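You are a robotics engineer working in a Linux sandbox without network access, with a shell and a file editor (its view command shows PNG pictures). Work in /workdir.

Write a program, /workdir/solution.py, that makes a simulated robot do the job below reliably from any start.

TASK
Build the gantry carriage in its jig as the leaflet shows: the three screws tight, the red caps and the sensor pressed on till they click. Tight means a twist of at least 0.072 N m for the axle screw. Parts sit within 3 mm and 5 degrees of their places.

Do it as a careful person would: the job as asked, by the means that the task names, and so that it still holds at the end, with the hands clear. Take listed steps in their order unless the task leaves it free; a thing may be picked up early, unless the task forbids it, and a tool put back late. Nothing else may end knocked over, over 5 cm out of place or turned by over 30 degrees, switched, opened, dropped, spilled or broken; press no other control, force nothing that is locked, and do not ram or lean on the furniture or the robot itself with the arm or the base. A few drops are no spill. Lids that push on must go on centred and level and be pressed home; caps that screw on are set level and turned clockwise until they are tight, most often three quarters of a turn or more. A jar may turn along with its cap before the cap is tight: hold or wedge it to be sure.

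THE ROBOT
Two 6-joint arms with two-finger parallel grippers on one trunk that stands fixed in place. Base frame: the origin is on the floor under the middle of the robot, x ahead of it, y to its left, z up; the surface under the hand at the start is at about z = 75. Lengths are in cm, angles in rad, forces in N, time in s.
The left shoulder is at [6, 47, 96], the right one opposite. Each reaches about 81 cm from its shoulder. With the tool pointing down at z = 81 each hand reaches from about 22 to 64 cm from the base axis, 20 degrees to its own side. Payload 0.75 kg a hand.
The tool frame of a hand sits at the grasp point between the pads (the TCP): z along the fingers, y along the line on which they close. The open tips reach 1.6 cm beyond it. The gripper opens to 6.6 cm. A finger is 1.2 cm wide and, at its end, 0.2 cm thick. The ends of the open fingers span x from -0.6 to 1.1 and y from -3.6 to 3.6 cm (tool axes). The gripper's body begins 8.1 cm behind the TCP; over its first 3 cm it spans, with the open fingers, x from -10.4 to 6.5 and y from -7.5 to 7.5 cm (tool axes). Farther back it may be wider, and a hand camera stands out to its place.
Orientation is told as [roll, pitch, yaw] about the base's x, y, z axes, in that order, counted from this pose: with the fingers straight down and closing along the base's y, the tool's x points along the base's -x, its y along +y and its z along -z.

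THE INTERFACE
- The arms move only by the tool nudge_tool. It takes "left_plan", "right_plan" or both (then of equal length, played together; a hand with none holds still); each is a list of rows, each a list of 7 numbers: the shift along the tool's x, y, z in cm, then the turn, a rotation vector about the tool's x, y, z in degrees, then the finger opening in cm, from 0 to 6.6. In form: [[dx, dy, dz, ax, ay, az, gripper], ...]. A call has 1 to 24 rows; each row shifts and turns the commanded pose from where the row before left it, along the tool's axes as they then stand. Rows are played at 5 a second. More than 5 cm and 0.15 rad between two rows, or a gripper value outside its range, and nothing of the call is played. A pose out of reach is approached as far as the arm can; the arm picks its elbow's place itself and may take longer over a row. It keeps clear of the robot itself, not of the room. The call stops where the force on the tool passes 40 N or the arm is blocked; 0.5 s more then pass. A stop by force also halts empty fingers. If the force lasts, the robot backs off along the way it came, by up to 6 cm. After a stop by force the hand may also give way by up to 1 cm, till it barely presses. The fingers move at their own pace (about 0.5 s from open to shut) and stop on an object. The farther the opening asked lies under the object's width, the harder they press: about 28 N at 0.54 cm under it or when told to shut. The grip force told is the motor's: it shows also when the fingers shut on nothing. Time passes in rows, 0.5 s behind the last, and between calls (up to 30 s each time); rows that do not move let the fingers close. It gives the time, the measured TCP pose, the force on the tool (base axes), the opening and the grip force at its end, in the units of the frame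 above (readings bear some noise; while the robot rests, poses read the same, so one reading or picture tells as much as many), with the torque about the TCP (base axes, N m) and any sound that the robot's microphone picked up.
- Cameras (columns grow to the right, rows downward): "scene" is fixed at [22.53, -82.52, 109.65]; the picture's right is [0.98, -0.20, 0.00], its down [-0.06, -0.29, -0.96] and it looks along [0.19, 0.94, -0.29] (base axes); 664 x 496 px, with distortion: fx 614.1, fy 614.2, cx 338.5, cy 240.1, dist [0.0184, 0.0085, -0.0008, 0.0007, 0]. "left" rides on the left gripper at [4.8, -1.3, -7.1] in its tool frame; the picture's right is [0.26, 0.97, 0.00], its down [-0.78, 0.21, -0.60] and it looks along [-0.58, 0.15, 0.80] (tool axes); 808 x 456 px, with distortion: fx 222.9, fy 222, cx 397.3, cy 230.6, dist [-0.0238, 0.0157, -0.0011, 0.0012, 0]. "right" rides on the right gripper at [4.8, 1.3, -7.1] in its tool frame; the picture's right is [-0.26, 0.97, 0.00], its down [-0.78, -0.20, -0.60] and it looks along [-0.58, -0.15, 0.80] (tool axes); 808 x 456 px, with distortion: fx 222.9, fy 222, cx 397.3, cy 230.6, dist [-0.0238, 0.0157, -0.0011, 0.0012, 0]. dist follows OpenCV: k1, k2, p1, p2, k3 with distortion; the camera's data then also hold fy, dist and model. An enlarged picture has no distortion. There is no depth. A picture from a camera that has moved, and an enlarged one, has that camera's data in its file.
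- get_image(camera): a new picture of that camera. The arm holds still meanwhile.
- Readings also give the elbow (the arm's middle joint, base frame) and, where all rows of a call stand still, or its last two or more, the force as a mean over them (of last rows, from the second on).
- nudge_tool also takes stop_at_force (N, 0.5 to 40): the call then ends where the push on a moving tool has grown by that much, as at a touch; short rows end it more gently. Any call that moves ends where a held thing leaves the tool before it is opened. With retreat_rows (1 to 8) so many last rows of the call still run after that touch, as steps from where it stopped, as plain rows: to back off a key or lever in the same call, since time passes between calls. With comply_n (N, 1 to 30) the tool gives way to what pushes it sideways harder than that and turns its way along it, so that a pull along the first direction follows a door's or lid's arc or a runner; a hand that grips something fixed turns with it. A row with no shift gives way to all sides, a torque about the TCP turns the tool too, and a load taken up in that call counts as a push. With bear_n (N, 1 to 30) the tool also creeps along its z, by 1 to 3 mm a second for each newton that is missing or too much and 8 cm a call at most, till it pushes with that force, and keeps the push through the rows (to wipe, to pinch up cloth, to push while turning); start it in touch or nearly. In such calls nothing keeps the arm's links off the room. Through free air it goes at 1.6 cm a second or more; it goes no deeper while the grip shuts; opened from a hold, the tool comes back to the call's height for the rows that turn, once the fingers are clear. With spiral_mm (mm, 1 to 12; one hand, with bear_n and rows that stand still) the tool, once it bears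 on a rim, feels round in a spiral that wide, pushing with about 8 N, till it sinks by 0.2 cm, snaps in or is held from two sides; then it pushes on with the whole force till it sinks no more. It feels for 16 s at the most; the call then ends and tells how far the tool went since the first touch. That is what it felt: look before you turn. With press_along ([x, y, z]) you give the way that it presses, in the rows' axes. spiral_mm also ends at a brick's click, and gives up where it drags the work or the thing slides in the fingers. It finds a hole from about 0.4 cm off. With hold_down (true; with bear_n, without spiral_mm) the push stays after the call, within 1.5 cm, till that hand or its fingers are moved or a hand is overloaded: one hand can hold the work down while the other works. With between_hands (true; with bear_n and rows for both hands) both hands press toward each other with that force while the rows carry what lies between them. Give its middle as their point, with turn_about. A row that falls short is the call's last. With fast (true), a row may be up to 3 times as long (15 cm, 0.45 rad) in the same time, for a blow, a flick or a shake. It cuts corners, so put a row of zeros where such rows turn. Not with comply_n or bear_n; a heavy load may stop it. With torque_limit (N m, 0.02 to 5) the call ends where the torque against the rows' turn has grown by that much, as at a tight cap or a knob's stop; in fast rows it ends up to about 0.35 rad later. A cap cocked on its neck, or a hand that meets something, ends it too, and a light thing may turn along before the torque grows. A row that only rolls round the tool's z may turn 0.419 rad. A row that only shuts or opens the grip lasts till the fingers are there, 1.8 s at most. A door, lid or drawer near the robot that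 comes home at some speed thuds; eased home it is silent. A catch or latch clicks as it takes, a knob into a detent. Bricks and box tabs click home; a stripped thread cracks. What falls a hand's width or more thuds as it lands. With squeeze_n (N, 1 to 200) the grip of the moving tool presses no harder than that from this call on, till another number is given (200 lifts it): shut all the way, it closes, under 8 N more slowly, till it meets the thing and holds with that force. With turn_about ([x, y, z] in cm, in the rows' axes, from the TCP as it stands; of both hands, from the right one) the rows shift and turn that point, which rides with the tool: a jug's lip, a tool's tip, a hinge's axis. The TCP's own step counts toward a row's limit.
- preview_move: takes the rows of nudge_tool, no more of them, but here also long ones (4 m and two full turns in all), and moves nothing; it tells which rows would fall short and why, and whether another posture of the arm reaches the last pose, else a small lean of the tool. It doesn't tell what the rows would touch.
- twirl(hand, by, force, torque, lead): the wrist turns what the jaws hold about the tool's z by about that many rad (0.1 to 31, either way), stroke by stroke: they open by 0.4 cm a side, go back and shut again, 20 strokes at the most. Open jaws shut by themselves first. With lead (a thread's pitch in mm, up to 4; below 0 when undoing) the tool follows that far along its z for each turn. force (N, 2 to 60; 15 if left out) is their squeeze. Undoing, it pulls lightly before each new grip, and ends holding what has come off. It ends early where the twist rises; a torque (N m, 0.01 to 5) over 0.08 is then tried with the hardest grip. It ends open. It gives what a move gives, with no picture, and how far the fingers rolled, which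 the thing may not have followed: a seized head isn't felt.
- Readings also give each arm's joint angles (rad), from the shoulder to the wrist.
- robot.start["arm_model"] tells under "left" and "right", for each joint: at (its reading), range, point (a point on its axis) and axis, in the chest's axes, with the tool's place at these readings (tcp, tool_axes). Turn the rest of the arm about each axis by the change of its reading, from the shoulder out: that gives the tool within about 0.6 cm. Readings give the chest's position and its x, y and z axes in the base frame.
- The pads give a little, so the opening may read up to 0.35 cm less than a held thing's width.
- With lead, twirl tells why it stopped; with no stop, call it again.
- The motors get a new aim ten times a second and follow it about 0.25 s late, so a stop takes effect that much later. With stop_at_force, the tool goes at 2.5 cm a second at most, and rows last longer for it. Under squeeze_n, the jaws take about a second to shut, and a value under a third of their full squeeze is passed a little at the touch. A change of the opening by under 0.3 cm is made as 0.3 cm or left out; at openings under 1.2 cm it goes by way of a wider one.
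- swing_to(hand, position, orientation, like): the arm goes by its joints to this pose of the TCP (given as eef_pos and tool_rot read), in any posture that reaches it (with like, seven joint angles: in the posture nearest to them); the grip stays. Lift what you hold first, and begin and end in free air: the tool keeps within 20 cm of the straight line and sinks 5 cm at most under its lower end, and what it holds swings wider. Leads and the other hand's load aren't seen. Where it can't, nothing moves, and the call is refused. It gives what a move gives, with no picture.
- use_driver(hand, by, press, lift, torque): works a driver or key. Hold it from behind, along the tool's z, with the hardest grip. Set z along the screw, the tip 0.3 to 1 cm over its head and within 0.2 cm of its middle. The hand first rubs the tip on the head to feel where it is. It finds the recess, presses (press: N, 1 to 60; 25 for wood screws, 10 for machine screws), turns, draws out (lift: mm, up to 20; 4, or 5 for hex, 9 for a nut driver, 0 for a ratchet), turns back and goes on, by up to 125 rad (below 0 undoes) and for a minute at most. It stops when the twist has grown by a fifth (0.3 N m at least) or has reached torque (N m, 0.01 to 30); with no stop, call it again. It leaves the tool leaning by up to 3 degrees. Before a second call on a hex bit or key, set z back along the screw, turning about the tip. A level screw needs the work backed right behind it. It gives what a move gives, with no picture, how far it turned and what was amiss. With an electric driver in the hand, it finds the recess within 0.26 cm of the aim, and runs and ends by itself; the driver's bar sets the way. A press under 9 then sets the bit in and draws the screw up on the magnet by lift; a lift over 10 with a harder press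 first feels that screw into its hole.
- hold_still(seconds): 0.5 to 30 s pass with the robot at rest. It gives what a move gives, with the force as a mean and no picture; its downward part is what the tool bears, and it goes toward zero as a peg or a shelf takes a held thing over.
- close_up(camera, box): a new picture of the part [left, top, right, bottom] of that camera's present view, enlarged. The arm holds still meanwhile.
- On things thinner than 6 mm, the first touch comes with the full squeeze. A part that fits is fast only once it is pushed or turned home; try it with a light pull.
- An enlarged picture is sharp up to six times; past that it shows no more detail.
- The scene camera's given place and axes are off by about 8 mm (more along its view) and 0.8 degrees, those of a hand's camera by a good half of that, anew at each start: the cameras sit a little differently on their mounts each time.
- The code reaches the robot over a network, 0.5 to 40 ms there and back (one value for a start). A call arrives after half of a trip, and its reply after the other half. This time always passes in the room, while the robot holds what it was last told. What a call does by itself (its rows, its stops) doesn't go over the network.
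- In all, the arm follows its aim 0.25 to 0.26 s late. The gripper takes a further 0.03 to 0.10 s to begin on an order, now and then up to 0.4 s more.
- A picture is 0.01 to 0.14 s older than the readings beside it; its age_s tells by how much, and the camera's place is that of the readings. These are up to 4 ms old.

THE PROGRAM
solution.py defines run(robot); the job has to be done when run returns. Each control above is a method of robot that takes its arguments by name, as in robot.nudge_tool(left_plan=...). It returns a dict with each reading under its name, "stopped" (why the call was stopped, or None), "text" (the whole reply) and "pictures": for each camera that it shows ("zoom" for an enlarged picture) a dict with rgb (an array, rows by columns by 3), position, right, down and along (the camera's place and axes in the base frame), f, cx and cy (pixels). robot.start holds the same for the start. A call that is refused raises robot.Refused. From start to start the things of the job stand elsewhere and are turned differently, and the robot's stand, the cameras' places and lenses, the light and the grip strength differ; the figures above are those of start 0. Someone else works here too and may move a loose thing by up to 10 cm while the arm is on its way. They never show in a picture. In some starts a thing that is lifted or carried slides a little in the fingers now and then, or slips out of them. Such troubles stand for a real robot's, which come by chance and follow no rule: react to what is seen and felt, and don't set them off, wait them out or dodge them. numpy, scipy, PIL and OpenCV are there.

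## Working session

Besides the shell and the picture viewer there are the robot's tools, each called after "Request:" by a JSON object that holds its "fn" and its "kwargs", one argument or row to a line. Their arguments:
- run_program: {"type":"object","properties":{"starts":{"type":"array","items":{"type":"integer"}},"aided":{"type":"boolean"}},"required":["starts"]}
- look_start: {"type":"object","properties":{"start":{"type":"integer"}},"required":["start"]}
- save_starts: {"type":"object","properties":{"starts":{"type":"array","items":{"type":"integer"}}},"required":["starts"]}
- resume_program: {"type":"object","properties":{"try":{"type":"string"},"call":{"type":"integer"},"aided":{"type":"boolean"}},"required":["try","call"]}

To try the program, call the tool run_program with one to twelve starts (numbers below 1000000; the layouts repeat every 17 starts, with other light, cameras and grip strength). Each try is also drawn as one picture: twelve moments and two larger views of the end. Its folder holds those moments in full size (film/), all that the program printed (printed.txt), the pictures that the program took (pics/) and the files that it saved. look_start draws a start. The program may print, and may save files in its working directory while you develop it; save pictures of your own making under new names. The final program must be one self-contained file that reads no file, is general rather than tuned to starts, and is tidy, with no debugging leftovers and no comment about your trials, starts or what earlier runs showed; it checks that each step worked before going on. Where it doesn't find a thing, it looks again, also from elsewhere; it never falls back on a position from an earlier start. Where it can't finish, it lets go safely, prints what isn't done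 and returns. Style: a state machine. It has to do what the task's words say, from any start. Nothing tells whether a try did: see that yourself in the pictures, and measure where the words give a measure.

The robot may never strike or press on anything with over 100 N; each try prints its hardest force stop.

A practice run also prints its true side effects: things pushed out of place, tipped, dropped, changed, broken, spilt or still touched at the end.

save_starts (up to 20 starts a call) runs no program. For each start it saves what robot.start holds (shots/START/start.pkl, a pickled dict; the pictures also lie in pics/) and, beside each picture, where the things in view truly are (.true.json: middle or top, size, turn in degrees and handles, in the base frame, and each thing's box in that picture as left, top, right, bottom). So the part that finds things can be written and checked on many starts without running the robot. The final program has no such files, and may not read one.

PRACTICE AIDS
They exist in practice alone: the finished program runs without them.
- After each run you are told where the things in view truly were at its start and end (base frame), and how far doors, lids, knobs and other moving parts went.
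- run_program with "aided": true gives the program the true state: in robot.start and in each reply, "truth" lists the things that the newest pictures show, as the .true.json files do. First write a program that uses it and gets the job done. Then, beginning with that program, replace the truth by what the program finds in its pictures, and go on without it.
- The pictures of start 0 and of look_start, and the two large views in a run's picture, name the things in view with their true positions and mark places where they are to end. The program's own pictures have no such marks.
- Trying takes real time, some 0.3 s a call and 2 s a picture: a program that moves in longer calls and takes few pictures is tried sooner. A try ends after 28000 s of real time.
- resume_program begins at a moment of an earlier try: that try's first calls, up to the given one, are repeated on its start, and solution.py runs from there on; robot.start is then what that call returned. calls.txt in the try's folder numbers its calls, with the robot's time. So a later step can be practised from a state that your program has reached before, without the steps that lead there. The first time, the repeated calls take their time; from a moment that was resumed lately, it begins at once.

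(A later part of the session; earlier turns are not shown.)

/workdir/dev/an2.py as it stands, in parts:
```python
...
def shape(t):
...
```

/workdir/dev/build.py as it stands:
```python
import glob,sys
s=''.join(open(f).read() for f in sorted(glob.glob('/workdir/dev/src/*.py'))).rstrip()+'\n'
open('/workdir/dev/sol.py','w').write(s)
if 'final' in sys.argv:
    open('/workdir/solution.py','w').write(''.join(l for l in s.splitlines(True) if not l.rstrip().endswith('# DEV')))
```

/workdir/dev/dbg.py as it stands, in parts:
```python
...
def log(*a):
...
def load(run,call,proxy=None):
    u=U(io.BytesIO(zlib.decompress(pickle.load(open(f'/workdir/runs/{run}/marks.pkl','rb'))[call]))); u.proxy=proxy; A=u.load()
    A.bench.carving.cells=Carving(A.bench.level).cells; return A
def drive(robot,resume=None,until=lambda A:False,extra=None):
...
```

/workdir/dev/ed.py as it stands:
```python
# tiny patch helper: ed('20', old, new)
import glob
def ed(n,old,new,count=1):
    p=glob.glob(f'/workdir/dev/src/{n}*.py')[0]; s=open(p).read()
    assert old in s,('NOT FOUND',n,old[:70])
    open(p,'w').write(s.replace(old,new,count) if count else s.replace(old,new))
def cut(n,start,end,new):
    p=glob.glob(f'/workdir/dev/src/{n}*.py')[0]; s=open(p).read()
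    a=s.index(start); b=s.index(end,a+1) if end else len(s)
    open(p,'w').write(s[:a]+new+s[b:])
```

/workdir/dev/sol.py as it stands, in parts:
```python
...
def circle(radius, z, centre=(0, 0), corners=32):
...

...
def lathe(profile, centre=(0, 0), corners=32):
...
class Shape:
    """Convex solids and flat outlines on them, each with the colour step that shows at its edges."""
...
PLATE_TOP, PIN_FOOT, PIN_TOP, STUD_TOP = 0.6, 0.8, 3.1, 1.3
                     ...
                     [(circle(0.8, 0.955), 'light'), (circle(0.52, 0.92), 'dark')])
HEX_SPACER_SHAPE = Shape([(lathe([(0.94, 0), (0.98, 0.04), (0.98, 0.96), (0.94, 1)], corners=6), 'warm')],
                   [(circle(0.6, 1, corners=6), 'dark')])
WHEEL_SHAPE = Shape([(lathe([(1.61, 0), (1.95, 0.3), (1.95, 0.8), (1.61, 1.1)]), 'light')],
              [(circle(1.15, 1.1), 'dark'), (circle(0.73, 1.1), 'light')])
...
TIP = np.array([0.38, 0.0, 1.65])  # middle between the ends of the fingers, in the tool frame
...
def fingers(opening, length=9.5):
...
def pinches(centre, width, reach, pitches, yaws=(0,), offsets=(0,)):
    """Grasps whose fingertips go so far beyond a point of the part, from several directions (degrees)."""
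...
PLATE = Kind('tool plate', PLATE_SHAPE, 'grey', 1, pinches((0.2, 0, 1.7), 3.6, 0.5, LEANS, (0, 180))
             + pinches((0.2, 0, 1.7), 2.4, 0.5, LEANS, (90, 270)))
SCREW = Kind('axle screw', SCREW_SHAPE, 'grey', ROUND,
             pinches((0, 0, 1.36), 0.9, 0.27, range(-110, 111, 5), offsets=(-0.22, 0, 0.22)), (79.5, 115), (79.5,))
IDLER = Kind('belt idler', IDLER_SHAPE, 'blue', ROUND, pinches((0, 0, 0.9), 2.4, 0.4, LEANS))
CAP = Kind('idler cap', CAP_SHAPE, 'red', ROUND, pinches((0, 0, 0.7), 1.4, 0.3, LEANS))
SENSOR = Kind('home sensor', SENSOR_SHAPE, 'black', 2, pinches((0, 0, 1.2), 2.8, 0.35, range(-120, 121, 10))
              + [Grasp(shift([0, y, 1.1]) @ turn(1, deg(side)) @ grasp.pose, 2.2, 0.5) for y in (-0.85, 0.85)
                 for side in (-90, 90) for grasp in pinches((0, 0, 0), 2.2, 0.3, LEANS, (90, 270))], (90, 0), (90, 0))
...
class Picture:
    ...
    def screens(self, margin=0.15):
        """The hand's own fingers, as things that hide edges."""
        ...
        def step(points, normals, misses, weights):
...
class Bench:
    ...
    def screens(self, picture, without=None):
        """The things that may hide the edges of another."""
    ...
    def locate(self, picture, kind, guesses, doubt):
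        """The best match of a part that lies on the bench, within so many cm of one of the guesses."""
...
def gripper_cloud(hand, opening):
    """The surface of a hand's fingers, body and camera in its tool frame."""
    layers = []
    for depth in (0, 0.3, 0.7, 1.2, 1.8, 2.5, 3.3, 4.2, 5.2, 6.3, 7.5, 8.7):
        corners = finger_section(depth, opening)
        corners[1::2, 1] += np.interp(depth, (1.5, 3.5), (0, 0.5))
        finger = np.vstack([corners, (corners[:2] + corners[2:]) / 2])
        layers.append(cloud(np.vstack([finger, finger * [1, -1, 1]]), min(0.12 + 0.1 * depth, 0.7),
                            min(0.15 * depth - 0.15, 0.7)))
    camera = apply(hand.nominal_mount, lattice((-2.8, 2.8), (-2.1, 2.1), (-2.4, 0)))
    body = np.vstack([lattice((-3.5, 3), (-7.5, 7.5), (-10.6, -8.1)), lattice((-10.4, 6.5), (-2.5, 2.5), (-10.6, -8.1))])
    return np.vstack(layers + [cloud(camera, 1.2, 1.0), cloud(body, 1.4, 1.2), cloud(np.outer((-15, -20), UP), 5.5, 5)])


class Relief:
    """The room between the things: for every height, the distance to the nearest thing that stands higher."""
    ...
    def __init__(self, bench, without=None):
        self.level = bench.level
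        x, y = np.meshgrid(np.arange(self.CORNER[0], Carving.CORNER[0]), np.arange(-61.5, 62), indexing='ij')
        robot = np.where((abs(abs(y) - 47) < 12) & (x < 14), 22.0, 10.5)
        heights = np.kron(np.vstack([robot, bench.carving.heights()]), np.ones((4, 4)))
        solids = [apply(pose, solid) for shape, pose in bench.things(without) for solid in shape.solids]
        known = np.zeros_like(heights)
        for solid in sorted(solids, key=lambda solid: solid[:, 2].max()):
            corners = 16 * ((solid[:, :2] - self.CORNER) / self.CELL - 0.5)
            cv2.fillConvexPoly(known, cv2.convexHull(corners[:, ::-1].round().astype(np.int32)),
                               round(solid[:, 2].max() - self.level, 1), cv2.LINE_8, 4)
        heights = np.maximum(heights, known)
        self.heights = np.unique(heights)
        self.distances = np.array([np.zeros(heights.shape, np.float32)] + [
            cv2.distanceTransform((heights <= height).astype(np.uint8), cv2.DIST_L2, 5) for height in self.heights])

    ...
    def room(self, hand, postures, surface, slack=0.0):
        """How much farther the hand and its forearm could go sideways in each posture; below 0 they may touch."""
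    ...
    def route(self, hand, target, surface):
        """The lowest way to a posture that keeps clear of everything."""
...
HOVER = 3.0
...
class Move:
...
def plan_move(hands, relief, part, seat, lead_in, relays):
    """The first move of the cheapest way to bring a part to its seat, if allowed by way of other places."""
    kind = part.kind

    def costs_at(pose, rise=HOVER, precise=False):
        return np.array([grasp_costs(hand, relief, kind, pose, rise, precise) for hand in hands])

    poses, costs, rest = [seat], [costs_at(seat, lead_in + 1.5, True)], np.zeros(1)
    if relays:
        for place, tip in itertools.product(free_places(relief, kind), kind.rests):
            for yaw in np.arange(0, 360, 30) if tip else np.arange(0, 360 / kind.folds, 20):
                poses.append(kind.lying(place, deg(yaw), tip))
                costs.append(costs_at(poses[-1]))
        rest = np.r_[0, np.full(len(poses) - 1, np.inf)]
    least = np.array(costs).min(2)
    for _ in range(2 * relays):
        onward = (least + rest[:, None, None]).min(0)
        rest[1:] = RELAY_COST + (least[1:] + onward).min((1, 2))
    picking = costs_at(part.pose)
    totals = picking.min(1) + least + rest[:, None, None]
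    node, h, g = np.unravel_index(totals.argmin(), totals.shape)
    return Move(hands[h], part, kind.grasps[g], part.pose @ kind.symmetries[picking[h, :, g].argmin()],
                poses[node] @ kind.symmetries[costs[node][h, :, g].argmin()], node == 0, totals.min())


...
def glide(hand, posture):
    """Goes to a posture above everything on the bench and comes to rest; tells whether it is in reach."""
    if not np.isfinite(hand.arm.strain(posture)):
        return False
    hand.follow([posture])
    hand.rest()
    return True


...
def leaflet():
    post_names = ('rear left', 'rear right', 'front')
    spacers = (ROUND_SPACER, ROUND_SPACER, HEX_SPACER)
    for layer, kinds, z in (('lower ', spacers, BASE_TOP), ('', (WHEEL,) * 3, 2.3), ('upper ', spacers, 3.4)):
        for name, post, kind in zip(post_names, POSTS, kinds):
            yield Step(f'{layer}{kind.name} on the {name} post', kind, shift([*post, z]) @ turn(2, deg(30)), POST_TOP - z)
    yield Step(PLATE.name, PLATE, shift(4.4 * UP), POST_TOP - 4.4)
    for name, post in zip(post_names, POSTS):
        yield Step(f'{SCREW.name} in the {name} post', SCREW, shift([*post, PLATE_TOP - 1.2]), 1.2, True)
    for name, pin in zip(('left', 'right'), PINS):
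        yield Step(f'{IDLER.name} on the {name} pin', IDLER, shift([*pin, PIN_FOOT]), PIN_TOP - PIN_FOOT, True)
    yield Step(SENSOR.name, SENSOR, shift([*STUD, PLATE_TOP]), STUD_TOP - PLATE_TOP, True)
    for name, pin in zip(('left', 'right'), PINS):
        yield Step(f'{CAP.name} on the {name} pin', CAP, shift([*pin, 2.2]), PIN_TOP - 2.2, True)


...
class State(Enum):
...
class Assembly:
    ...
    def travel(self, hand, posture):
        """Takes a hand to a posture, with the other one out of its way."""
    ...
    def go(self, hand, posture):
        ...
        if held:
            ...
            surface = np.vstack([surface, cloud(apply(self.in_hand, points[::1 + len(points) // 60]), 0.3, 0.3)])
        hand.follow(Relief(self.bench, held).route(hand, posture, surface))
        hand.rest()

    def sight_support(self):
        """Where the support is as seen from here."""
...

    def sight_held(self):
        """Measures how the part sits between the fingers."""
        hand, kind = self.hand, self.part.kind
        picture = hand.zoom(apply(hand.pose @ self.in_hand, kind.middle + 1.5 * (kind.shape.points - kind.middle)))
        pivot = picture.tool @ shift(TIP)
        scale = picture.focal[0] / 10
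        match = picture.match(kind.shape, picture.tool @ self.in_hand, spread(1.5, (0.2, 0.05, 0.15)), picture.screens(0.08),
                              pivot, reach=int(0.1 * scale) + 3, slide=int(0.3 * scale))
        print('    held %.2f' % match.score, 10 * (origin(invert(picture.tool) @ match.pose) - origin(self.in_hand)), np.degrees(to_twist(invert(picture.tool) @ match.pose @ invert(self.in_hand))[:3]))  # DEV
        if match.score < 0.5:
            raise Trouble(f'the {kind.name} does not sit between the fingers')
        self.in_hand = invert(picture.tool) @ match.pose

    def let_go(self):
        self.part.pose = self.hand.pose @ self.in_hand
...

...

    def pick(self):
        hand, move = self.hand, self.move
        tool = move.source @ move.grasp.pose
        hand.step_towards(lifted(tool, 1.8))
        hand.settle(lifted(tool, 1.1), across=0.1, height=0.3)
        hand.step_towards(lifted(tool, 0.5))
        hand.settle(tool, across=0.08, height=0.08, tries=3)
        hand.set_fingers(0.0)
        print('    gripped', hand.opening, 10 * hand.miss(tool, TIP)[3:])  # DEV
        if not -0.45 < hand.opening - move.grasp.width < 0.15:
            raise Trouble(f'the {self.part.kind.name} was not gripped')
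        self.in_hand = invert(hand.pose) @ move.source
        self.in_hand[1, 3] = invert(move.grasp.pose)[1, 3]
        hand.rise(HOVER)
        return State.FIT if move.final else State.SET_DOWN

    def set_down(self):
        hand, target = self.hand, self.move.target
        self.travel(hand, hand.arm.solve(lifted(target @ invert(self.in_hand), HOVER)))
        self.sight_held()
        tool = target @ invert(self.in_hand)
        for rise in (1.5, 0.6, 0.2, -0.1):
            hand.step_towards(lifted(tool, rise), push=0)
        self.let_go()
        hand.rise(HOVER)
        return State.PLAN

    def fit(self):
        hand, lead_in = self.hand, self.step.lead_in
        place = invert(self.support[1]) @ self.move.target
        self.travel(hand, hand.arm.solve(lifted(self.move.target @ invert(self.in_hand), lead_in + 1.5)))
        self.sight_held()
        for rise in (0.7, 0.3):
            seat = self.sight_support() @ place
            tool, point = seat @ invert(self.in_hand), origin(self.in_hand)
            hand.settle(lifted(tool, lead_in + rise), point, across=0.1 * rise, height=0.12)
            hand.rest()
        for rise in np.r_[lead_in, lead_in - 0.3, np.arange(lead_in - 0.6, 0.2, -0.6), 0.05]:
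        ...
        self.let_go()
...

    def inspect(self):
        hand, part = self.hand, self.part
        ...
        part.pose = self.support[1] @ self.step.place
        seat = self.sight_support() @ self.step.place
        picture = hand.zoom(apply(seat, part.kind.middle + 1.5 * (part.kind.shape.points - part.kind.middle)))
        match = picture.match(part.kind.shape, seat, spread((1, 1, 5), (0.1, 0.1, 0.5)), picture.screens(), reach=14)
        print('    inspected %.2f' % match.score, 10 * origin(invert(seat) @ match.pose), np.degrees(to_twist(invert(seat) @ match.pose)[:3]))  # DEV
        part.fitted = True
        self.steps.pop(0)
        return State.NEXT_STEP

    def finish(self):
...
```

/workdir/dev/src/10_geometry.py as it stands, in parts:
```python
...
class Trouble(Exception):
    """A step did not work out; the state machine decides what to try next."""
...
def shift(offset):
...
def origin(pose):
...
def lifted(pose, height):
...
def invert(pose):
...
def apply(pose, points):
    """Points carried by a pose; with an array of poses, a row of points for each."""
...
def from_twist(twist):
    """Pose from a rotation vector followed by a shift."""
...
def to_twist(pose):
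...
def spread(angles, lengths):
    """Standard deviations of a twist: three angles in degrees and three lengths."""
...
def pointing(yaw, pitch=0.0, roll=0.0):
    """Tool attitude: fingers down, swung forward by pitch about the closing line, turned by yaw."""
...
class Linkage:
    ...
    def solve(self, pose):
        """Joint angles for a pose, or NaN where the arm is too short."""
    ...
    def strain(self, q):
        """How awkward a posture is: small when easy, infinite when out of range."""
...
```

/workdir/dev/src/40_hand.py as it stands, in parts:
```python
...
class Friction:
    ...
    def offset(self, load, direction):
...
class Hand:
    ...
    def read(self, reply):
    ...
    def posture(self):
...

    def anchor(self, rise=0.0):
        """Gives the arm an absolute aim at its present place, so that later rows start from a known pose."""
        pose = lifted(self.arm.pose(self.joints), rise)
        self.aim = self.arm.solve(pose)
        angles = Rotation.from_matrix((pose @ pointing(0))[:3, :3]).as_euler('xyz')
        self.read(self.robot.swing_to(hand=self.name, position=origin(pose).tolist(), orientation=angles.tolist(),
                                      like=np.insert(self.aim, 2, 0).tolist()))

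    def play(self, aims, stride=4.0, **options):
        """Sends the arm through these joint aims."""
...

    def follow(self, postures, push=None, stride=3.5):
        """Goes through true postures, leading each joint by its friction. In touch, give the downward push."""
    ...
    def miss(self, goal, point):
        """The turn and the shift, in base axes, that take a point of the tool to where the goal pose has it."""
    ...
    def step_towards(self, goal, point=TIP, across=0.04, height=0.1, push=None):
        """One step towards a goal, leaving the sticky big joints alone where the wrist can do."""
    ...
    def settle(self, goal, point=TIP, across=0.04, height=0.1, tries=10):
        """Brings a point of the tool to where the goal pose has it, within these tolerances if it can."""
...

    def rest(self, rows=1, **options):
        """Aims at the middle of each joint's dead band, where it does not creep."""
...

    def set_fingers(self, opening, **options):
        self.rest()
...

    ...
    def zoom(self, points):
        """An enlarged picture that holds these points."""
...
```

View /workdir/v/a.png

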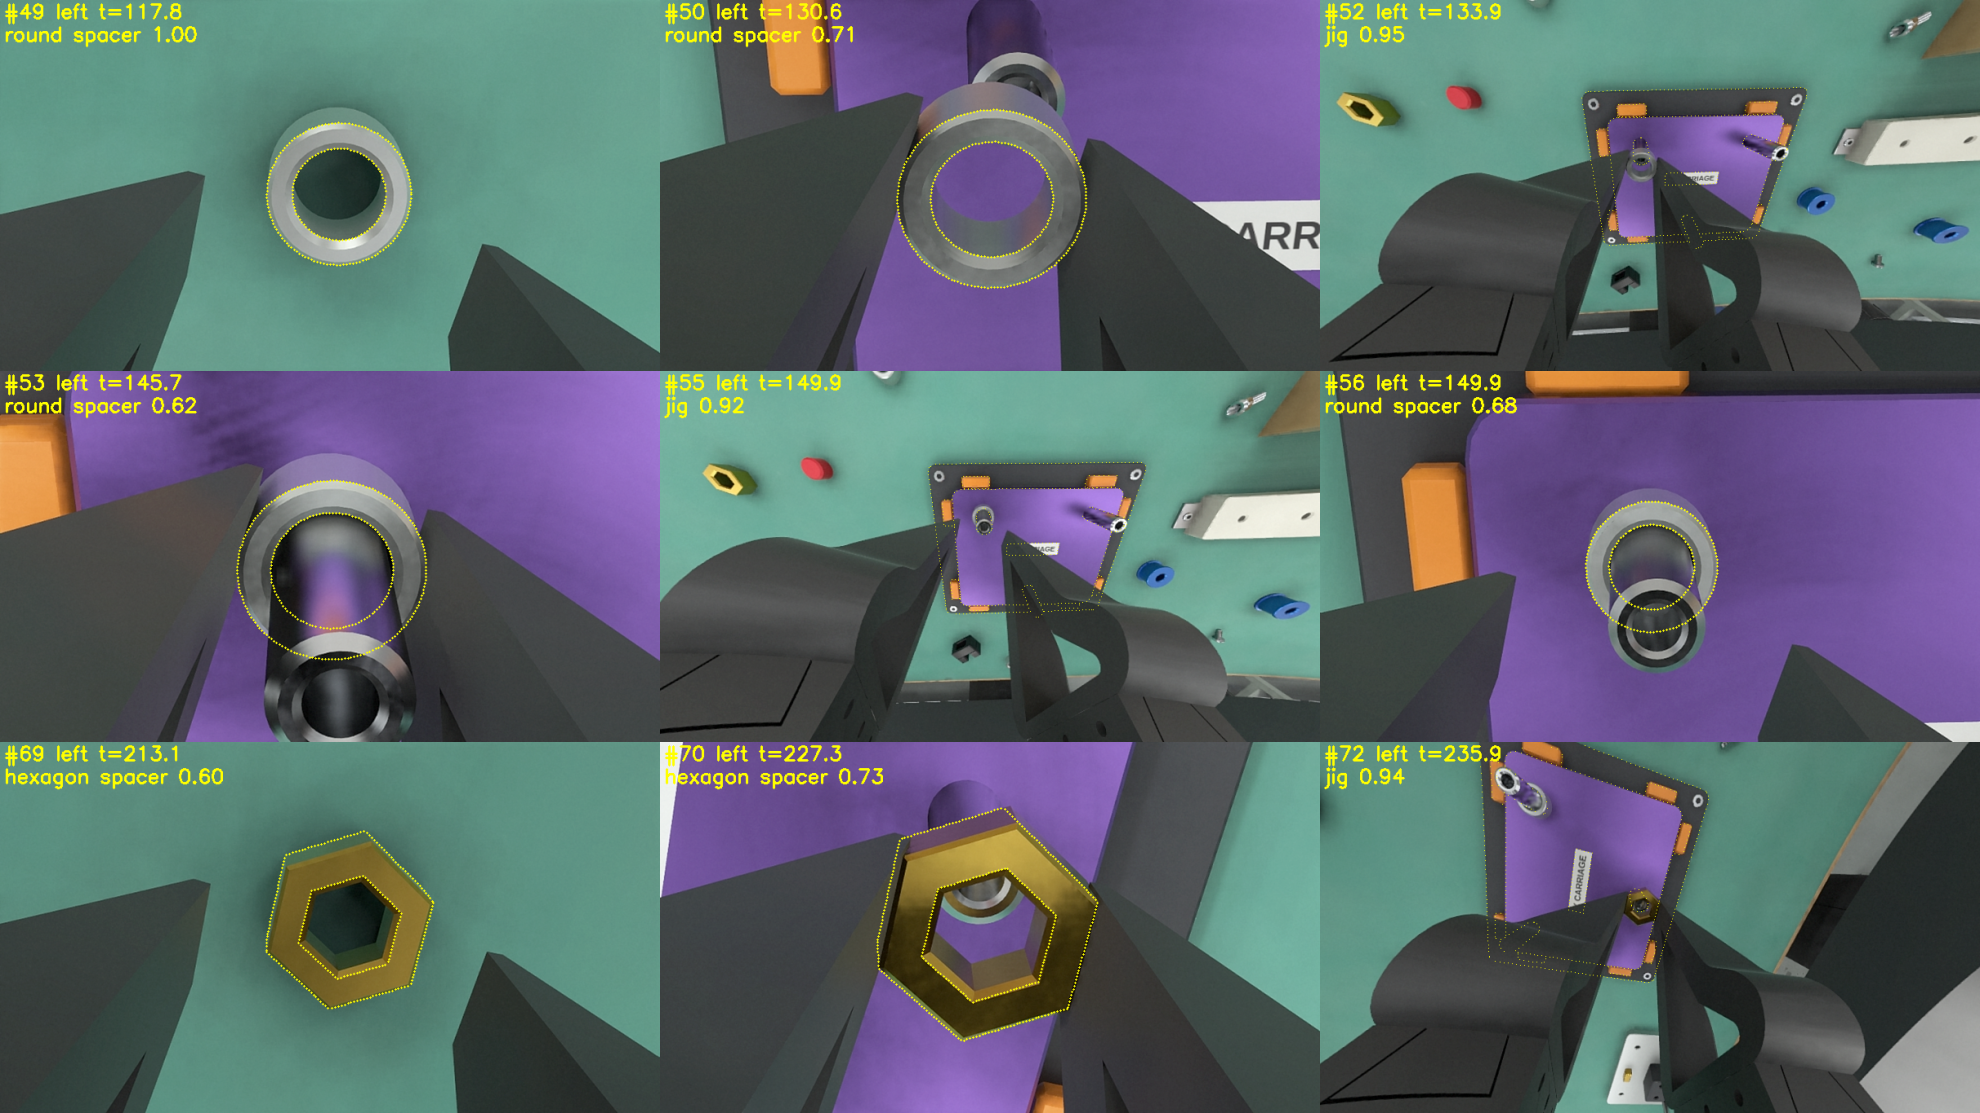

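```bash
cd /workdir && python3 - <<'EOF'
import sys; sys.path.insert(0,'/workdir/dev')
from ed import *
cut('20',"HEX_SPACER_SHAPE","WHEEL_SHAPE","""HEX_SPACER_SHAPE = Shape([(lathe([(0.92, 0), (0.98, 0.05), (0.98, 0.95), (0.92, 1)], corners=6), None)],
                         [(circle(0.98, 0.955, corners=6), 'warm'), (circle(0.6, 0.92, corners=6), 'dark')])
""")
ed('25',"pinches((0, 0, 1.36), 0.9, 0.27, range(-110, 111, 5), offsets=(-0.22, 0, 0.22))","pinches((0, 0, 1.34), 0.9, 0.22, range(-110, 111, 5), offsets=(-0.16, 0, 0.16))")
ed('65',"min(0.15 * depth - 0.15, 0.7)","min(0.15 * depth - 0.05, 0.7)")
ed('65',"""        self.level = bench.level
""","""        self.level = bench.level if without is None or without.fitted else origin(without.pose)[2] * 0 + bench.level
""")
ed('65',"bench.level if without is None or without.fitted else origin(without.pose)[2] * 0 + bench.level","bench.level")
ed('85',"shift([*post, PLATE_TOP - 1.2]), 1.2, True)","shift([*post, PLATE_TOP - 0.6]), 0.6, True)")
ed('70',"""    picking = costs_at(part.pose)
""","""    picking = costs_at(lifted(part.pose, relief.level - apply(part.pose, kind.shape.points)[:, 2].min()))
""")
cut('90',"    def sight_held(","    def let_go(",'''    def sight_held(self):
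        """Measures how the part sits between the fingers."""
        hand, kind = self.hand, self.part.kind
        picture = hand.zoom(apply(hand.pose @ self.in_hand, kind.middle + 1.5 * (kind.shape.points - kind.middle)))
        pivot = picture.tool @ shift(TIP)
        scale = picture.focal[0] / 10
        match = picture.match(kind.shape, picture.tool @ self.in_hand, spread(0.5 if kind.radius < 3 else 2, (0.2, 0.05, 0.15)),
                              picture.screens(0.08), pivot, reach=int(0.1 * scale) + 3, slide=int(0.3 * scale))
        print('    held %.2f' % match.score, 10 * (origin(invert(picture.tool) @ match.pose) - origin(self.in_hand)), np.degrees(to_twist(invert(picture.tool) @ match.pose @ invert(self.in_hand))[:3]))  # DEV
        if match.score < 0.4:
            raise Trouble(f'the {kind.name} does not sit between the fingers')
        self.in_hand = invert(picture.tool) @ match.pose

''')
cut('90',"    def pick(","    def set_down(",'''    def pick(self):
        hand, move = self.hand, self.move
        tool = move.source @ move.grasp.pose
        hand.step_towards(lifted(tool, 1.8))
        hand.settle(lifted(tool, 1.1), across=0.1, height=0.3)
        hand.step_towards(lifted(tool, 0.5))
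        if self.part.kind is SCREW:
            self.feel_bench()
            tool = move.source @ move.grasp.pose
        hand.settle(tool, across=0.08, height=0.08, tries=4)
        hand.set_fingers(0.0)
        print('    gripped', hand.opening, 10 * hand.miss(tool, TIP)[3:])  # DEV
        if not -0.45 < hand.opening - move.grasp.width < 0.15:
            raise Trouble(f'the {self.part.kind.name} was not gripped')
        self.in_hand = invert(hand.pose) @ move.source
        self.in_hand = shift([0, -apply(self.in_hand, apply(move.grasp.pose, TIP))[1], 0]) @ self.in_hand
        hand.rise(HOVER)
        return State.FIT if move.final else State.SET_DOWN

    def feel_bench(self):
        """Touches the mat beside a very low part, and looks at the part again with the level that was felt."""
        hand, part, move = self.hand, self.part, self.move
        tool = move.source @ move.grasp.pose
        tips = fingers(hand.opening, 0.3).points
        for depth in (0.1, 0.4, 0.7, 1.0):
            hand.step_towards(lifted(tool, -depth), push=0)
            if hand.miss(lifted(tool, -depth), TIP)[5] < -0.28:
                break
        hand.rest()
        rise = apply(hand.pose, tips)[:, 2].min() - apply(part.pose, part.kind.shape.points)[:, 2].min()
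        picture = hand.zoom(part.middle + lathe([(part.kind.radius + 0.5, z) for z in (-0.5, 0.5)]))
        match = self.bench.locate(picture, part.kind, [lifted(part.pose, rise)], 0.5)
        print('    felt', rise, 'located %.2f' % match.score, 10 * (origin(match.pose) - origin(part.pose)))  # DEV
        if match.score > 0.55:
            move.source, part.pose = match.pose @ invert(part.pose) @ move.source, match.pose

''')
cut('90',"    def fit(","    def inspect(",'''    def sight_past_plate(self, tool):
        """Where the jig is, as seen from either side of it, for the plate in the hand hides it from above."""
        sightings = []
        for side in (-11, 11):
            try:
                self.travel(self.hand, self.hand.arm.solve(tool @ shift([0, side, 0])))
                sightings.append(to_twist(invert(self.bench.jig) @ self.sight_support()))
            except Trouble:
                continue
        return self.bench.jig @ from_twist(np.mean(sightings or [np.zeros(6)], 0))

    def fit(self):
        hand, kind, lead_in = self.hand, self.part.kind, self.step.lead_in
        place = invert(self.support[1]) @ self.move.target
        hover = lifted(self.move.target @ invert(self.in_hand), lead_in + 1.5)
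        support = self.sight_past_plate(hover) if kind is PLATE else None
        self.travel(hand, hand.arm.solve(hover))
        self.sight_held()
        for rise in (0.7, 0.3):
            seat = (support if kind is PLATE else self.sight_support()) @ place
            tool, point = seat @ invert(self.in_hand), origin(self.in_hand)
            hand.settle(lifted(tool, lead_in + rise), point, across=0.15 * rise, height=0.12)
            hand.rest()
        for rise in np.r_[lead_in, np.arange(lead_in - 0.3, 0.2, -0.5), 0, -0.3]:
            hand.step_towards(lifted(tool, rise), point, push=0)
            if hand.miss(lifted(tool, rise), point)[5] < -0.4:
                break
        hand.rest()
        print('    stays above', -10 * hand.miss(tool, point)[5])  # DEV
        if kind in (CAP, SENSOR):
            for push in (5, 10, 15, 20, 25, 30):
                hand.follow([hand.arm.solve(tool)], push)
                print('    push', push, 10 * hand.miss(tool, point)[3:], hand.force)  # DEV
            hand.follow([hand.posture], 0)
        self.sight_held()  # DEV
        self.let_go()
        hand.rise(lead_in + 1.5)
        return State.INSPECT

''')
ed('90',"""        part.fitted = True
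""","""        part.fitted = True
        if part.kind is PLATE:
            part.pose = self.bench.jig @ self.step.place
""")
ed('90',"""        seat = self.sight_support() @ self.step.place
""","""        seat = (self.bench.jig if part.kind is PLATE else self.sight_support()) @ self.step.place
""")
ed('90',"""        hand.follow(Relief(self.bench, held).route(hand, posture, surface))
""","""        relief = Relief(self.bench, held)
        if not np.isfinite(hand.arm.strain(posture)) or relief.room(hand, posture[None], surface) < -0.3:
            raise Trouble(f'the {hand.name} hand cannot get there')
        hand.follow(relief.route(hand, posture, surface))
""")
ed('90',"hand.arm.strain(posture))","posture).all()")
EOF
python3 dev/build.py; cat > solution.py <<'EOF'
import sys; sys.path.insert(0,'/workdir/dev')
from dbg import *
def run(robot): drive(robot,('016_start0',227),until=lambda A:len(A.steps)<=7)
EOF
```

```text
(no output)
```

Request:
{"fn": "resume_program", "kwargs": {
  "try": "016_start0",
  "call": 227
}}

```text
start 0: the program ran to its end; ended at 552 s after 379 calls; force stops 0; side effects: none; picture: runs/017_start0/film.png
truly, at the start (base frame, cm): round spacer middle [55.0, -5.9, 75.5], turned -25.0 degrees; round spacer middle [23.6, 1.4, 75.5], turned 62.0 degrees; hexagon spacer middle [45.6, 23.1, 75.5], turned 127.0 degrees; round spacer middle [52.0, 10.8, 75.5], turned 9.0 degrees; round spacer middle [37.6, 21.7, 75.5], turned -128.0 degrees; hexagon spacer middle [37.7, 13.6, 75.5], turned -111.0 degrees; guide wheel middle [56.5, -0.2, 75.5], turned 72.0 degrees; guide wheel middle [54.5, 32.7, 75.5], turned 161.0 degrees; guide wheel middle [34.5, 42.1, 75.5], turned 52.0 degrees; tool plate middle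 [28.4, 22.1, 76.6], turned -91.0 degrees; belt idler middle [32.5, -26.4, 75.7], turned -123.0 degrees; belt idler middle [36.9, -11.9, 75.7], turned 161.0 degrees; axle screw middle [49.8, -12.3, 75.3], turned -17.0 degrees; axle screw middle [31.9, -10.8, 75.3], turned 104.0 degrees; axle screw middle [27.5, -23.8, 75.3], turned -41.0 degrees; idler cap middle [46.5, 17.0, 75.5], turned 5.0 degrees
truly, at the end (base frame, cm): round spacer middle [55.0, -5.9, 75.5], turned -25.0 degrees; round spacer middle [43.1, -3.4, 76.9], turned -84.0 degrees; hexagon spacer middle [45.6, 23.1, 75.5], turned 127.0 degrees; round spacer middle [43.1, 5.0, 79.0], turned 23.0 degrees; round spacer middle [43.1, 5.0, 76.9], turned 75.0 degrees; hexagon spacer middle [35.9, 0.7, 79.9], turned 93.0 degrees; guide wheel middle [30.7, 2.5, 75.8], turned 85.0 degrees; guide wheel middle [43.0, -3.4, 77.9], turned -114.0 degrees; guide wheel middle [43.1, 5.0, 77.9], turned 129.0 degrees; tool plate middle [28.4, 22.1, 76.6], turned -91.0 degrees; belt idler middle [32.5, -26.4, 75.7], turned -123.0 degrees; belt idler middle [36.9, -11.9, 75.7], turned 161.0 degrees; axle screw middle [49.8, -12.3, 75.3], turned -17.0 degrees; axle screw middle [31.9, -10.8, 75.3], turned 104.0 degrees; axle screw middle [27.5, -23.8, 75.3], turned -41.0 degrees; idler cap middle [46.5, 17.0, 75.5], turned 5.0 degrees
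left 11 DONE calls 606 cpu 13 | FINISH call 602 t 548.1
```

```bash
cd /workdir && cat > dev/lg <<'EOF'
#!/bin/bash
# lg RUN [from-pattern] : the log without servo steps
sed -n "/${2:-.}/,\$p" /workdir/runs/$1/log.txt | grep -v "^      step" | awk '/^      pic/{p=$2;next} /^(APPROACH|PICK|NEXT_STEP|INSPECT)/{next} {sub(/^ +/," ");gsub(/ +/," ");print $0 (p?" " p:"");p=""}' | cut -c1-150
EOF
chmod +x dev/lg; head -32 runs/017_start0/log.txt | cut -c1-110; dev/lg 017_start0 "guide wheel on the rear left"
```

```text
FIT call 227 t 0 
      pic #0
    held 0.67 [-0.02  0.08  0.38] [-0.21 -0.3   0.08]
      pic #1
    support 0.94 [ 1.25 -0.66  0.72] [-0.33  0.47 -0.07]
      step [-0.21  2.11 -2.13] [-0.07  0.17  0.09] None [ 1.5 -2.7  1.3]
      step [-0.09 -0.55  1.81] [-0.25  0.28 -0.  ] None [ 3.1 -3.5  0.2]
      step [ 0.25 -0.09 -0.87] [-0.41 -0.12 -0.18] None [-4.6  5.4 -0.7]
      pic #2
    support 0.94 [ 1.05 -0.21  0.51] [-0.32  0.54 -0.04]
      step [-0.25  0.49 -1.03] [0.15 0.59 0.24] None [ 1.7 -2.5  1.8]
      step [0.79 0.09 0.27] [0.15 0.31 0.02] None [ 1.5 -2.7  1.8]
      step [-0.62  0.32  0.45] [0.26 0.65 0.05] None [ 3.  -4.2 -0.1]
      step [ 0.64 -0.63  0.68] [ 0.09  0.25 -0.59] None [0.3 0.1 0.3]
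      step [ 0.57 -1.3   1.02] [-0.14  0.3  -0.26] None [-3.2  2.6  0.7]
      step [ 0.36 -0.2   0.46] [0.21 0.49 0.26] None [-2.8  3.3  0.4]
      step [-1.47  1.55 -1.64] [ 0.76  0.88 -0.26] 0 [ 0.8 -0.7  3.1]
      step [-1.64  1.68 -4.65] [ 0.82  0.72 -0.38] 0 [-3.8  4.7  6.2]
    stays above 34.65339450129704
      pic #3
    held 0.65 [-0.06  0.01  0.03] [-0.03 -0.22 -0.01]
INSPECT call 250 t 241.4 
      pic #4
    support 0.96 [ 0.73 -0.38  0.48] [-0.33  0.46  0.  ]
      pic #5
    inspected 0.18 [-1.41  0.39 -0.89] [-0.09 -0.13 -1.66]
NEXT_STEP call 253 t 242.1 
PLAN call 253 t 242.1 guide wheel on the rear left post
    move left True 0.6 [34.52 41.94 75.1 ] [43.06  4.95 77.48] tilts [15, 15]
APPROACH call 253 t 242.1 
      pic #6
      pic #7
PLAN call 253 t 242.1 guide wheel on the rear left post
 move left True 0.6 [34.52 41.94 75.1 ] [43.06 4.95 77.48] tilts [15, 15]
 located 0.86 [-0.44 0.21 1.83] #7
 gripped 3.74 [-1.75 -0.01 -1.08]
FIT call 267 t 256.6 
 held 0.76 [ 0.05 -0.04 -0.13] [ 0.03 -0.09 -0. ] #8
 support 0.90 [ 0.64 -1.41 1.08] [-0.22 0.1 0.08] #9
 support 0.89 [ 0.76 -1.33 1.17] [-0.22 0.05 0.09] #10
 stays above 1.0741665491872254
 held 0.74 [-0.02 0.01 -0.07] [-0.08 -0.52 -0.01] #11
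 support 0.88 [ 0.68 -1.19 0.75] [-0.14 0.03 0.08] #12
 inspected 0.85 [ 0.07 -0.17 1.28] [ 0.02 -0.42 -0.19] #13
PLAN call 298 t 279.2 guide wheel on the rear right post
 move left True 1.0 [54.51 32.43 75.31] [43.01 -3.45 77.48] tilts [25, 25]
 located 0.95 [ 0.99 -0.42 0.6 ] #15
 gripped 3.77 [-0.55 -0.25 -1.32]
FIT call 310 t 290.2 
 held 0.92 [-0.01 0.02 -0.6 ] [ 0.13 -0.01 0. ] #16
 support 0.89 [ 1.5 -0.75 0.52] [0.13 0.15 0.07] #17
 support 0.90 [ 1.39 -0.61 0.37] [0.07 0.01 0.06] #18
 stays above 20.608429560641213
 held 0.48 [0.45 0.04 0.71] [ 0.01 -0.35 -0.05] #19
 support 0.83 [ 1.48 -0.35 0.36] [ 0.12 -0.05 -0.04] #20
 inspected 0.24 [ 0.88 -0.61 10.93] [ 0.35 0.29 -0.06] #21
PLAN call 332 t 311.1 guide wheel on the front post
 move left True 2.7 [56.31 -0.32 75.24] [35.83 0.79 77.48] tilts [35, 35]
 located 0.93 [ 1.13 -0.49 0.48] #23
 gripped 3.77 [ 0.74 -0.07 0.14]
FIT call 347 t 331.1 
 held 0.88 [0.66 0.09 0.26] [-0.12 -0.02 -0.13] #24
 support 0.89 [ 0.7 -1.25 0.95] [0.22 0.17 0.11] #25
 support 0.90 [ 0.53 -0.8 1.25] [-0.15 -0.1 0.09] #26
 stays above 30.84535018850474
 held 0.86 [-0.02 -0.15 -0.26] [ 0.46 -2.25 0.38] #27
 support 0.93 [ 0.52 -0.57 1.55] [-0.36 -0.22 0.2 ] #28
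 inspected 0.05 [ 0.36 -0.31 -2.54] [ 0.13 0.45 -0.32] #29
PLAN call 383 t 357.5 upper round spacer on the rear left post
 move left True 1.0 [51.9 10.6 75.33] [43.06 4.95 78.58] tilts [20, 20]
 located 0.44 [1.92 0.53 2.67] #31
PLAN call 389 t 361.4 upper round spacer on the rear left post #33
SEARCH call 389 t 361.4 
PLAN call 446 t 411.9 upper round spacer on the rear left post #54
 move left True 1.0 [52.89 9.47 75.17] [43.06 4.95 78.58] tilts [20, 20]
 located 1.00 [1.02 0.19 1.33] #56
 gripped 1.45 [-0.26 1.27 -0.77]
FIT call 461 t 427.3 
 held 0.44 [ 1.82 -0.68 -1.93] [-0.12 -0.15 -0.03] #57
 support 0.88 [0.98 0.12 0.76] [ 0.12 -0.07 0.08] #58
 support 0.90 [0.82 0.1 1.1 ] [0.15 0. 0.05] #59
 stays above 2.662429855188577
 held 0.59 [-0.01 -0.18 -0.42] [-0.03 -0.17 -0.01] #60
 support 0.88 [0.7 0.38 1.05] [ 0.21 -0.16 0.08] #61
 inspected 0.54 [0.07 0.12 3.79] [-0.69 0.8 -0.54] #62
PLAN call 492 t 447.9 upper round spacer on the rear right post
SEARCH call 492 t 447.9 
PLAN call 549 t 500.2 upper round spacer on the rear right post #82
SEARCH call 549 t 500.2 
PLAN call 602 t 548.1 upper round spacer on the rear right post #99
SEARCH call 602 t 548.1 
FINISH call 602 t 548.1 
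```

```bash
cd /workdir && python3 - <<'EOF'
import sys; sys.path.insert(0,'/workdir/dev')
from ed import *
cut('40',"    def anchor(","    def play(",'''    def anchor(self, rise=0.0):
        """Gives the arm an absolute aim at its present place, so that later rows start from a known pose."""
        pose = lifted(self.arm.pose(self.resting_aim()), rise)
        self.aim = self.arm.solve(pose)
        angles = Rotation.from_matrix((pose @ pointing(0))[:3, :3]).as_euler('xyz')
        self.read(self.robot.swing_to(hand=self.name, position=origin(pose).tolist(), orientation=angles.tolist(),
                                      like=np.insert(self.aim, 2, 0).tolist()))

''')
cut('40',"    def rest(","    def set_fingers(",'''    def resting_aim(self):
        """The middle of each joint's dead band, where it does not creep."""
        return self.joints - self.friction.offset(self.arm.load(self.joints), np.zeros(6))

    def rest(self):
        self.play([self.resting_aim()])

''')
EOF
python3 dev/build.py; cat > solution.py <<'EOF'
import sys; sys.path.insert(0,'/workdir/dev')
from dbg import *
def extra(A):
    hand=A.hand; lead=A.step.lead_in
    place=invert(A.support[1])@A.move.target
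    A.travel(hand,hand.arm.solve(lifted(A.move.target@invert(A.in_hand),lead+1.5)))
    for k,(mode,off) in enumerate([(m,o) for o in ((0,0),(.15,0),(0,-.25),(-.25,.25)) for m in 'so']):
        A.sight_held(); seat=A.sight_support()@place
        tool,point=seat@invert(A.in_hand),origin(A.in_hand); T=shift([*off,0])@tool
        hand.settle(lifted(T,lead+.3),point,across=.06,height=.12); t0=hand.reply['time_s']
        if mode=='s':
            r=hand.robot.nudge_tool(left_plan=[[0,0,0,0,0,0,0.]]*3,bear_n=5,spiral_mm=4,press_along=(-hand.pose[2,:3]).tolist()); hand.read(r)
            log('X spiral',off,10*hand.miss(tool,point)[3:],hand.force,round(r['time_s']-t0,1),r['stopped'],[l for l in r['text'].splitlines() if not l.startswith(('left','right','chest','time'))])
            hand.anchor(); log('X anchored',10*hand.miss(tool,point)[3:])
        else:
            for radius in (0,.1,.2,.3,.4,.2,.2):
                h=-hand.miss(T,point)[5]
                if h<.35: break
                hand.follow(hand.arm.solve(shift(circle(radius,min(h,lead),corners=8)[np.r_[0:8,0:8]] if radius else [[0,0,lead]])@T),push=4)
                log('X own',off,radius,10*hand.miss(tool,point)[3:],hand.force)
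        hand.follow(hand.arm.solve(lifted(tool,np.linspace(-hand.miss(tool,point)[5],lead+1.3,5))),push=0); hand.rest()
def run(robot): drive(robot,('016_start0',227),until=lambda A:True,extra=extra)
EOF
python3 dev/off.py 017_start0 "6,14,22,30,31,57" 3 660 0.8
```

```text
(no output)
```

Request:
{"fn": "resume_program", "kwargs": {
  "try": "016_start0",
  "call": 227
}}

```text
start 0: the program ran to its end; ended at 412 s after 105 calls; force stops 0; side effects: gc upper3 is still touched; picture: runs/018_start0/film.png
truly, at the start (base frame, cm): round spacer middle [55.0, -5.9, 75.5], turned -25.0 degrees; round spacer middle [23.6, 1.4, 75.5], turned 62.0 degrees; hexagon spacer middle [45.6, 23.1, 75.5], turned 127.0 degrees; round spacer middle [52.0, 10.8, 75.5], turned 9.0 degrees; round spacer middle [37.6, 21.7, 75.5], turned -128.0 degrees; hexagon spacer middle [37.7, 13.6, 75.5], turned -111.0 degrees; guide wheel middle [56.5, -0.2, 75.5], turned 72.0 degrees; guide wheel middle [54.5, 32.7, 75.5], turned 161.0 degrees; guide wheel middle [34.5, 42.1, 75.5], turned 52.0 degrees; tool plate middle [28.4, 22.1, 76.6], turned -91.0 degrees; belt idler middle [32.5, -26.4, 75.7], turned -123.0 degrees; belt idler middle [36.9, -11.9, 75.7], turned 161.0 degrees; axle screw middle [49.8, -12.3, 75.3], turned -17.0 degrees; axle screw middle [31.9, -10.8, 75.3], turned 104.0 degrees; axle screw middle [27.5, -23.8, 75.3], turned -41.0 degrees; idler cap middle [46.5, 17.0, 75.5], turned 5.0 degrees
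truly, at the end (base frame, cm): round spacer middle [55.0, -5.9, 75.5], turned -25.0 degrees; round spacer middle [43.0, -3.4, 76.9], turned -84.0 degrees; hexagon spacer middle [45.6, 23.1, 75.5], turned 127.0 degrees; round spacer middle [52.0, 10.8, 75.5], turned 9.0 degrees; round spacer middle [43.1, 5.0, 76.9], turned 75.0 degrees; hexagon spacer middle [35.9, 0.9, 80.8], turned 30.0 degrees; guide wheel middle [56.5, -0.2, 75.5], turned 72.0 degrees; guide wheel middle [54.5, 32.7, 75.5], turned 161.0 degrees; guide wheel middle [34.5, 42.1, 75.5], turned 52.0 degrees; tool plate middle [28.4, 22.1, 76.6], turned -91.0 degrees; belt idler middle [32.5, -26.4, 75.7], turned -123.0 degrees; belt idler middle [36.9, -11.9, 75.7], turned 161.0 degrees; axle screw middle [49.8, -12.3, 75.3], turned -17.0 degrees; axle screw middle [31.9, -10.8, 75.3], turned 104.0 degrees; axle screw middle [27.5, -23.8, 75.3], turned -41.0 degrees; idler cap middle [46.5, 17.0, 75.5], turned 5.0 degrees
left 16 FIT calls 332 cpu 3 | X own (-0.25, 0.25) 0.4 [ 0.69 -0.73 -1.05] [-3.   3.7  5.5]
```

```bash
cd /workdir && grep -E "^X|held|Trace|Error|!!" runs/018_start0/log.txt | cut -c1-330
```

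```text
    held 0.69 [ 0.25  0.08 -0.65] [-0.21 -0.3   0.14]
      !! 238 stopped in row 3 (left hand): it sank and bears again, or is held from two sides; the commanded pose is now the measured one []
X spiral (0, 0) [ 0.    0.16 -0.34] [ 0.42 -1.24  5.78] 8.9 stopped in row 3 (left hand): it sank and bears again, or is held from two sides; the commanded pose is now the measured one ['the left tool went since the first touch: [-0.21, 0.28, -3.42]', 'stopped in row 3 (left hand): it sank and bears again, or is held from two si
X anchored [ 0.1  -0.04 -0.34]
    held 0.79 [ 0.1   0.03 -0.36] [-0.3  -0.6  -0.17]
X own (0, 0) 0 [  0.34  -0.43 -25.93] [-2.   3.7  2.6]
X own (0, 0) 0.1 [  0.33  -0.42 -18.93] [-3.3  2.3  2.4]
X own (0, 0) 0.2 [  0.38  -0.64 -11.12] [-1.4 -0.4  2.2]
X own (0, 0) 0.3 [ 0.56 -0.46 -1.71] [-4.   4.5  2. ]
    held 0.79 [-0.13  0.01  0.12] [ 0.   -0.31 -0.01]
X spiral (0.15, 0) [-11.87   7.   -34.12] [ 0.19 -0.2   7.11] 18.0 None ['the left tool went since the first touch: [0.64, -0.18, -0.12]']
X anchored [-11.85   7.11 -34.02]
    held 0.80 [-0.01  0.02 -0.13] [-0.18 -0.49 -0.06]
X own (0.15, 0) 0 [ -1.89  -0.34 -34.77] [ 2.5 -1.8 14.4]
X own (0.15, 0) 0.1 [ -2.87   0.8  -34.79] [-5.5  6.9 12.7]
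X own (0.15, 0) 0.2 [ -3.8    2.4  -34.78] [-7.1  7.3 12.2]
X own (0.15, 0) 0.3 [ -4.35   2.92 -34.81] [-5.1  7.  14.4]
X own (0.15, 0) 0.4 [ -4.82   3.3  -34.79] [-3.9  4.  11.3]
X own (0.15, 0) 0.2 [ -4.39   2.1  -34.69] [-6.5  7.7 13.8]
X own (0.15, 0) 0.2 [ -4.29   2.38 -34.68] [-6.6  8.2 13.6]
    held 0.83 [ 0.02  0.02 -0.3 ] [-0.33 -0.49 -0.07]
X spiral (0, -0.25) [ -4.06   4.4  -35.1 ] [ 0.26 -0.72  7.28] 17.5 None ['the left tool went since the first touch: [0.07, 0.09, -0.02]']
X anchored [ -4.08   4.14 -35.06]
    held 0.84 [ 0.16  0.03 -0.28] [-0.25 -0.07 -0.12]
X own (0, -0.25) 0 [  0.05   1.68 -33.74] [-4.7  8.5 14.5]
X own (0, -0.25) 0.1 [  0.92  -0.44 -22.79] [-2.5  1.8  0.8]
X own (0, -0.25) 0.2 [  0.72  -0.39 -11.85] [-3.4  5.1  2.1]
X own (0, -0.25) 0.3 [ 0.84 -0.4  -1.95] [-4.4  4.5  2.3]
    held 0.86 [ 0.07  0.04 -0.16] [-0.11 -0.01 -0.13]
X spiral (-0.25, 0.25) [ 0.32 -0.12 -1.61] [ 2.19 -1.69  7.07] 20.2 None ['the left tool went since the first touch: [-0.05, 0.03, -0.04]']
X anchored [ 0.21  0.3  -1.53]
    held 0.81 [-0.36 -0.02  0.06] [ 0.17 -0.16  0.18]
X own (-0.25, 0.25) 0 [  0.83  -0.81 -27.64] [ 2.  -3.6  4.9]
X own (-0.25, 0.25) 0.1 [  0.76  -0.76 -22.11] [-0.5 -0.4  2.3]
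X own (-0.25, 0.25) 0.2 [  0.67  -0.76 -15.5 ] [-1.1  1.1  2.2]
X own (-0.25, 0.25) 0.3 [ 0.71 -0.59 -8.28] [-0.7  1.4  3. ]
X own (-0.25, 0.25) 0.4 [ 0.69 -0.73 -1.05] [-3.   3.7  5.5]
```

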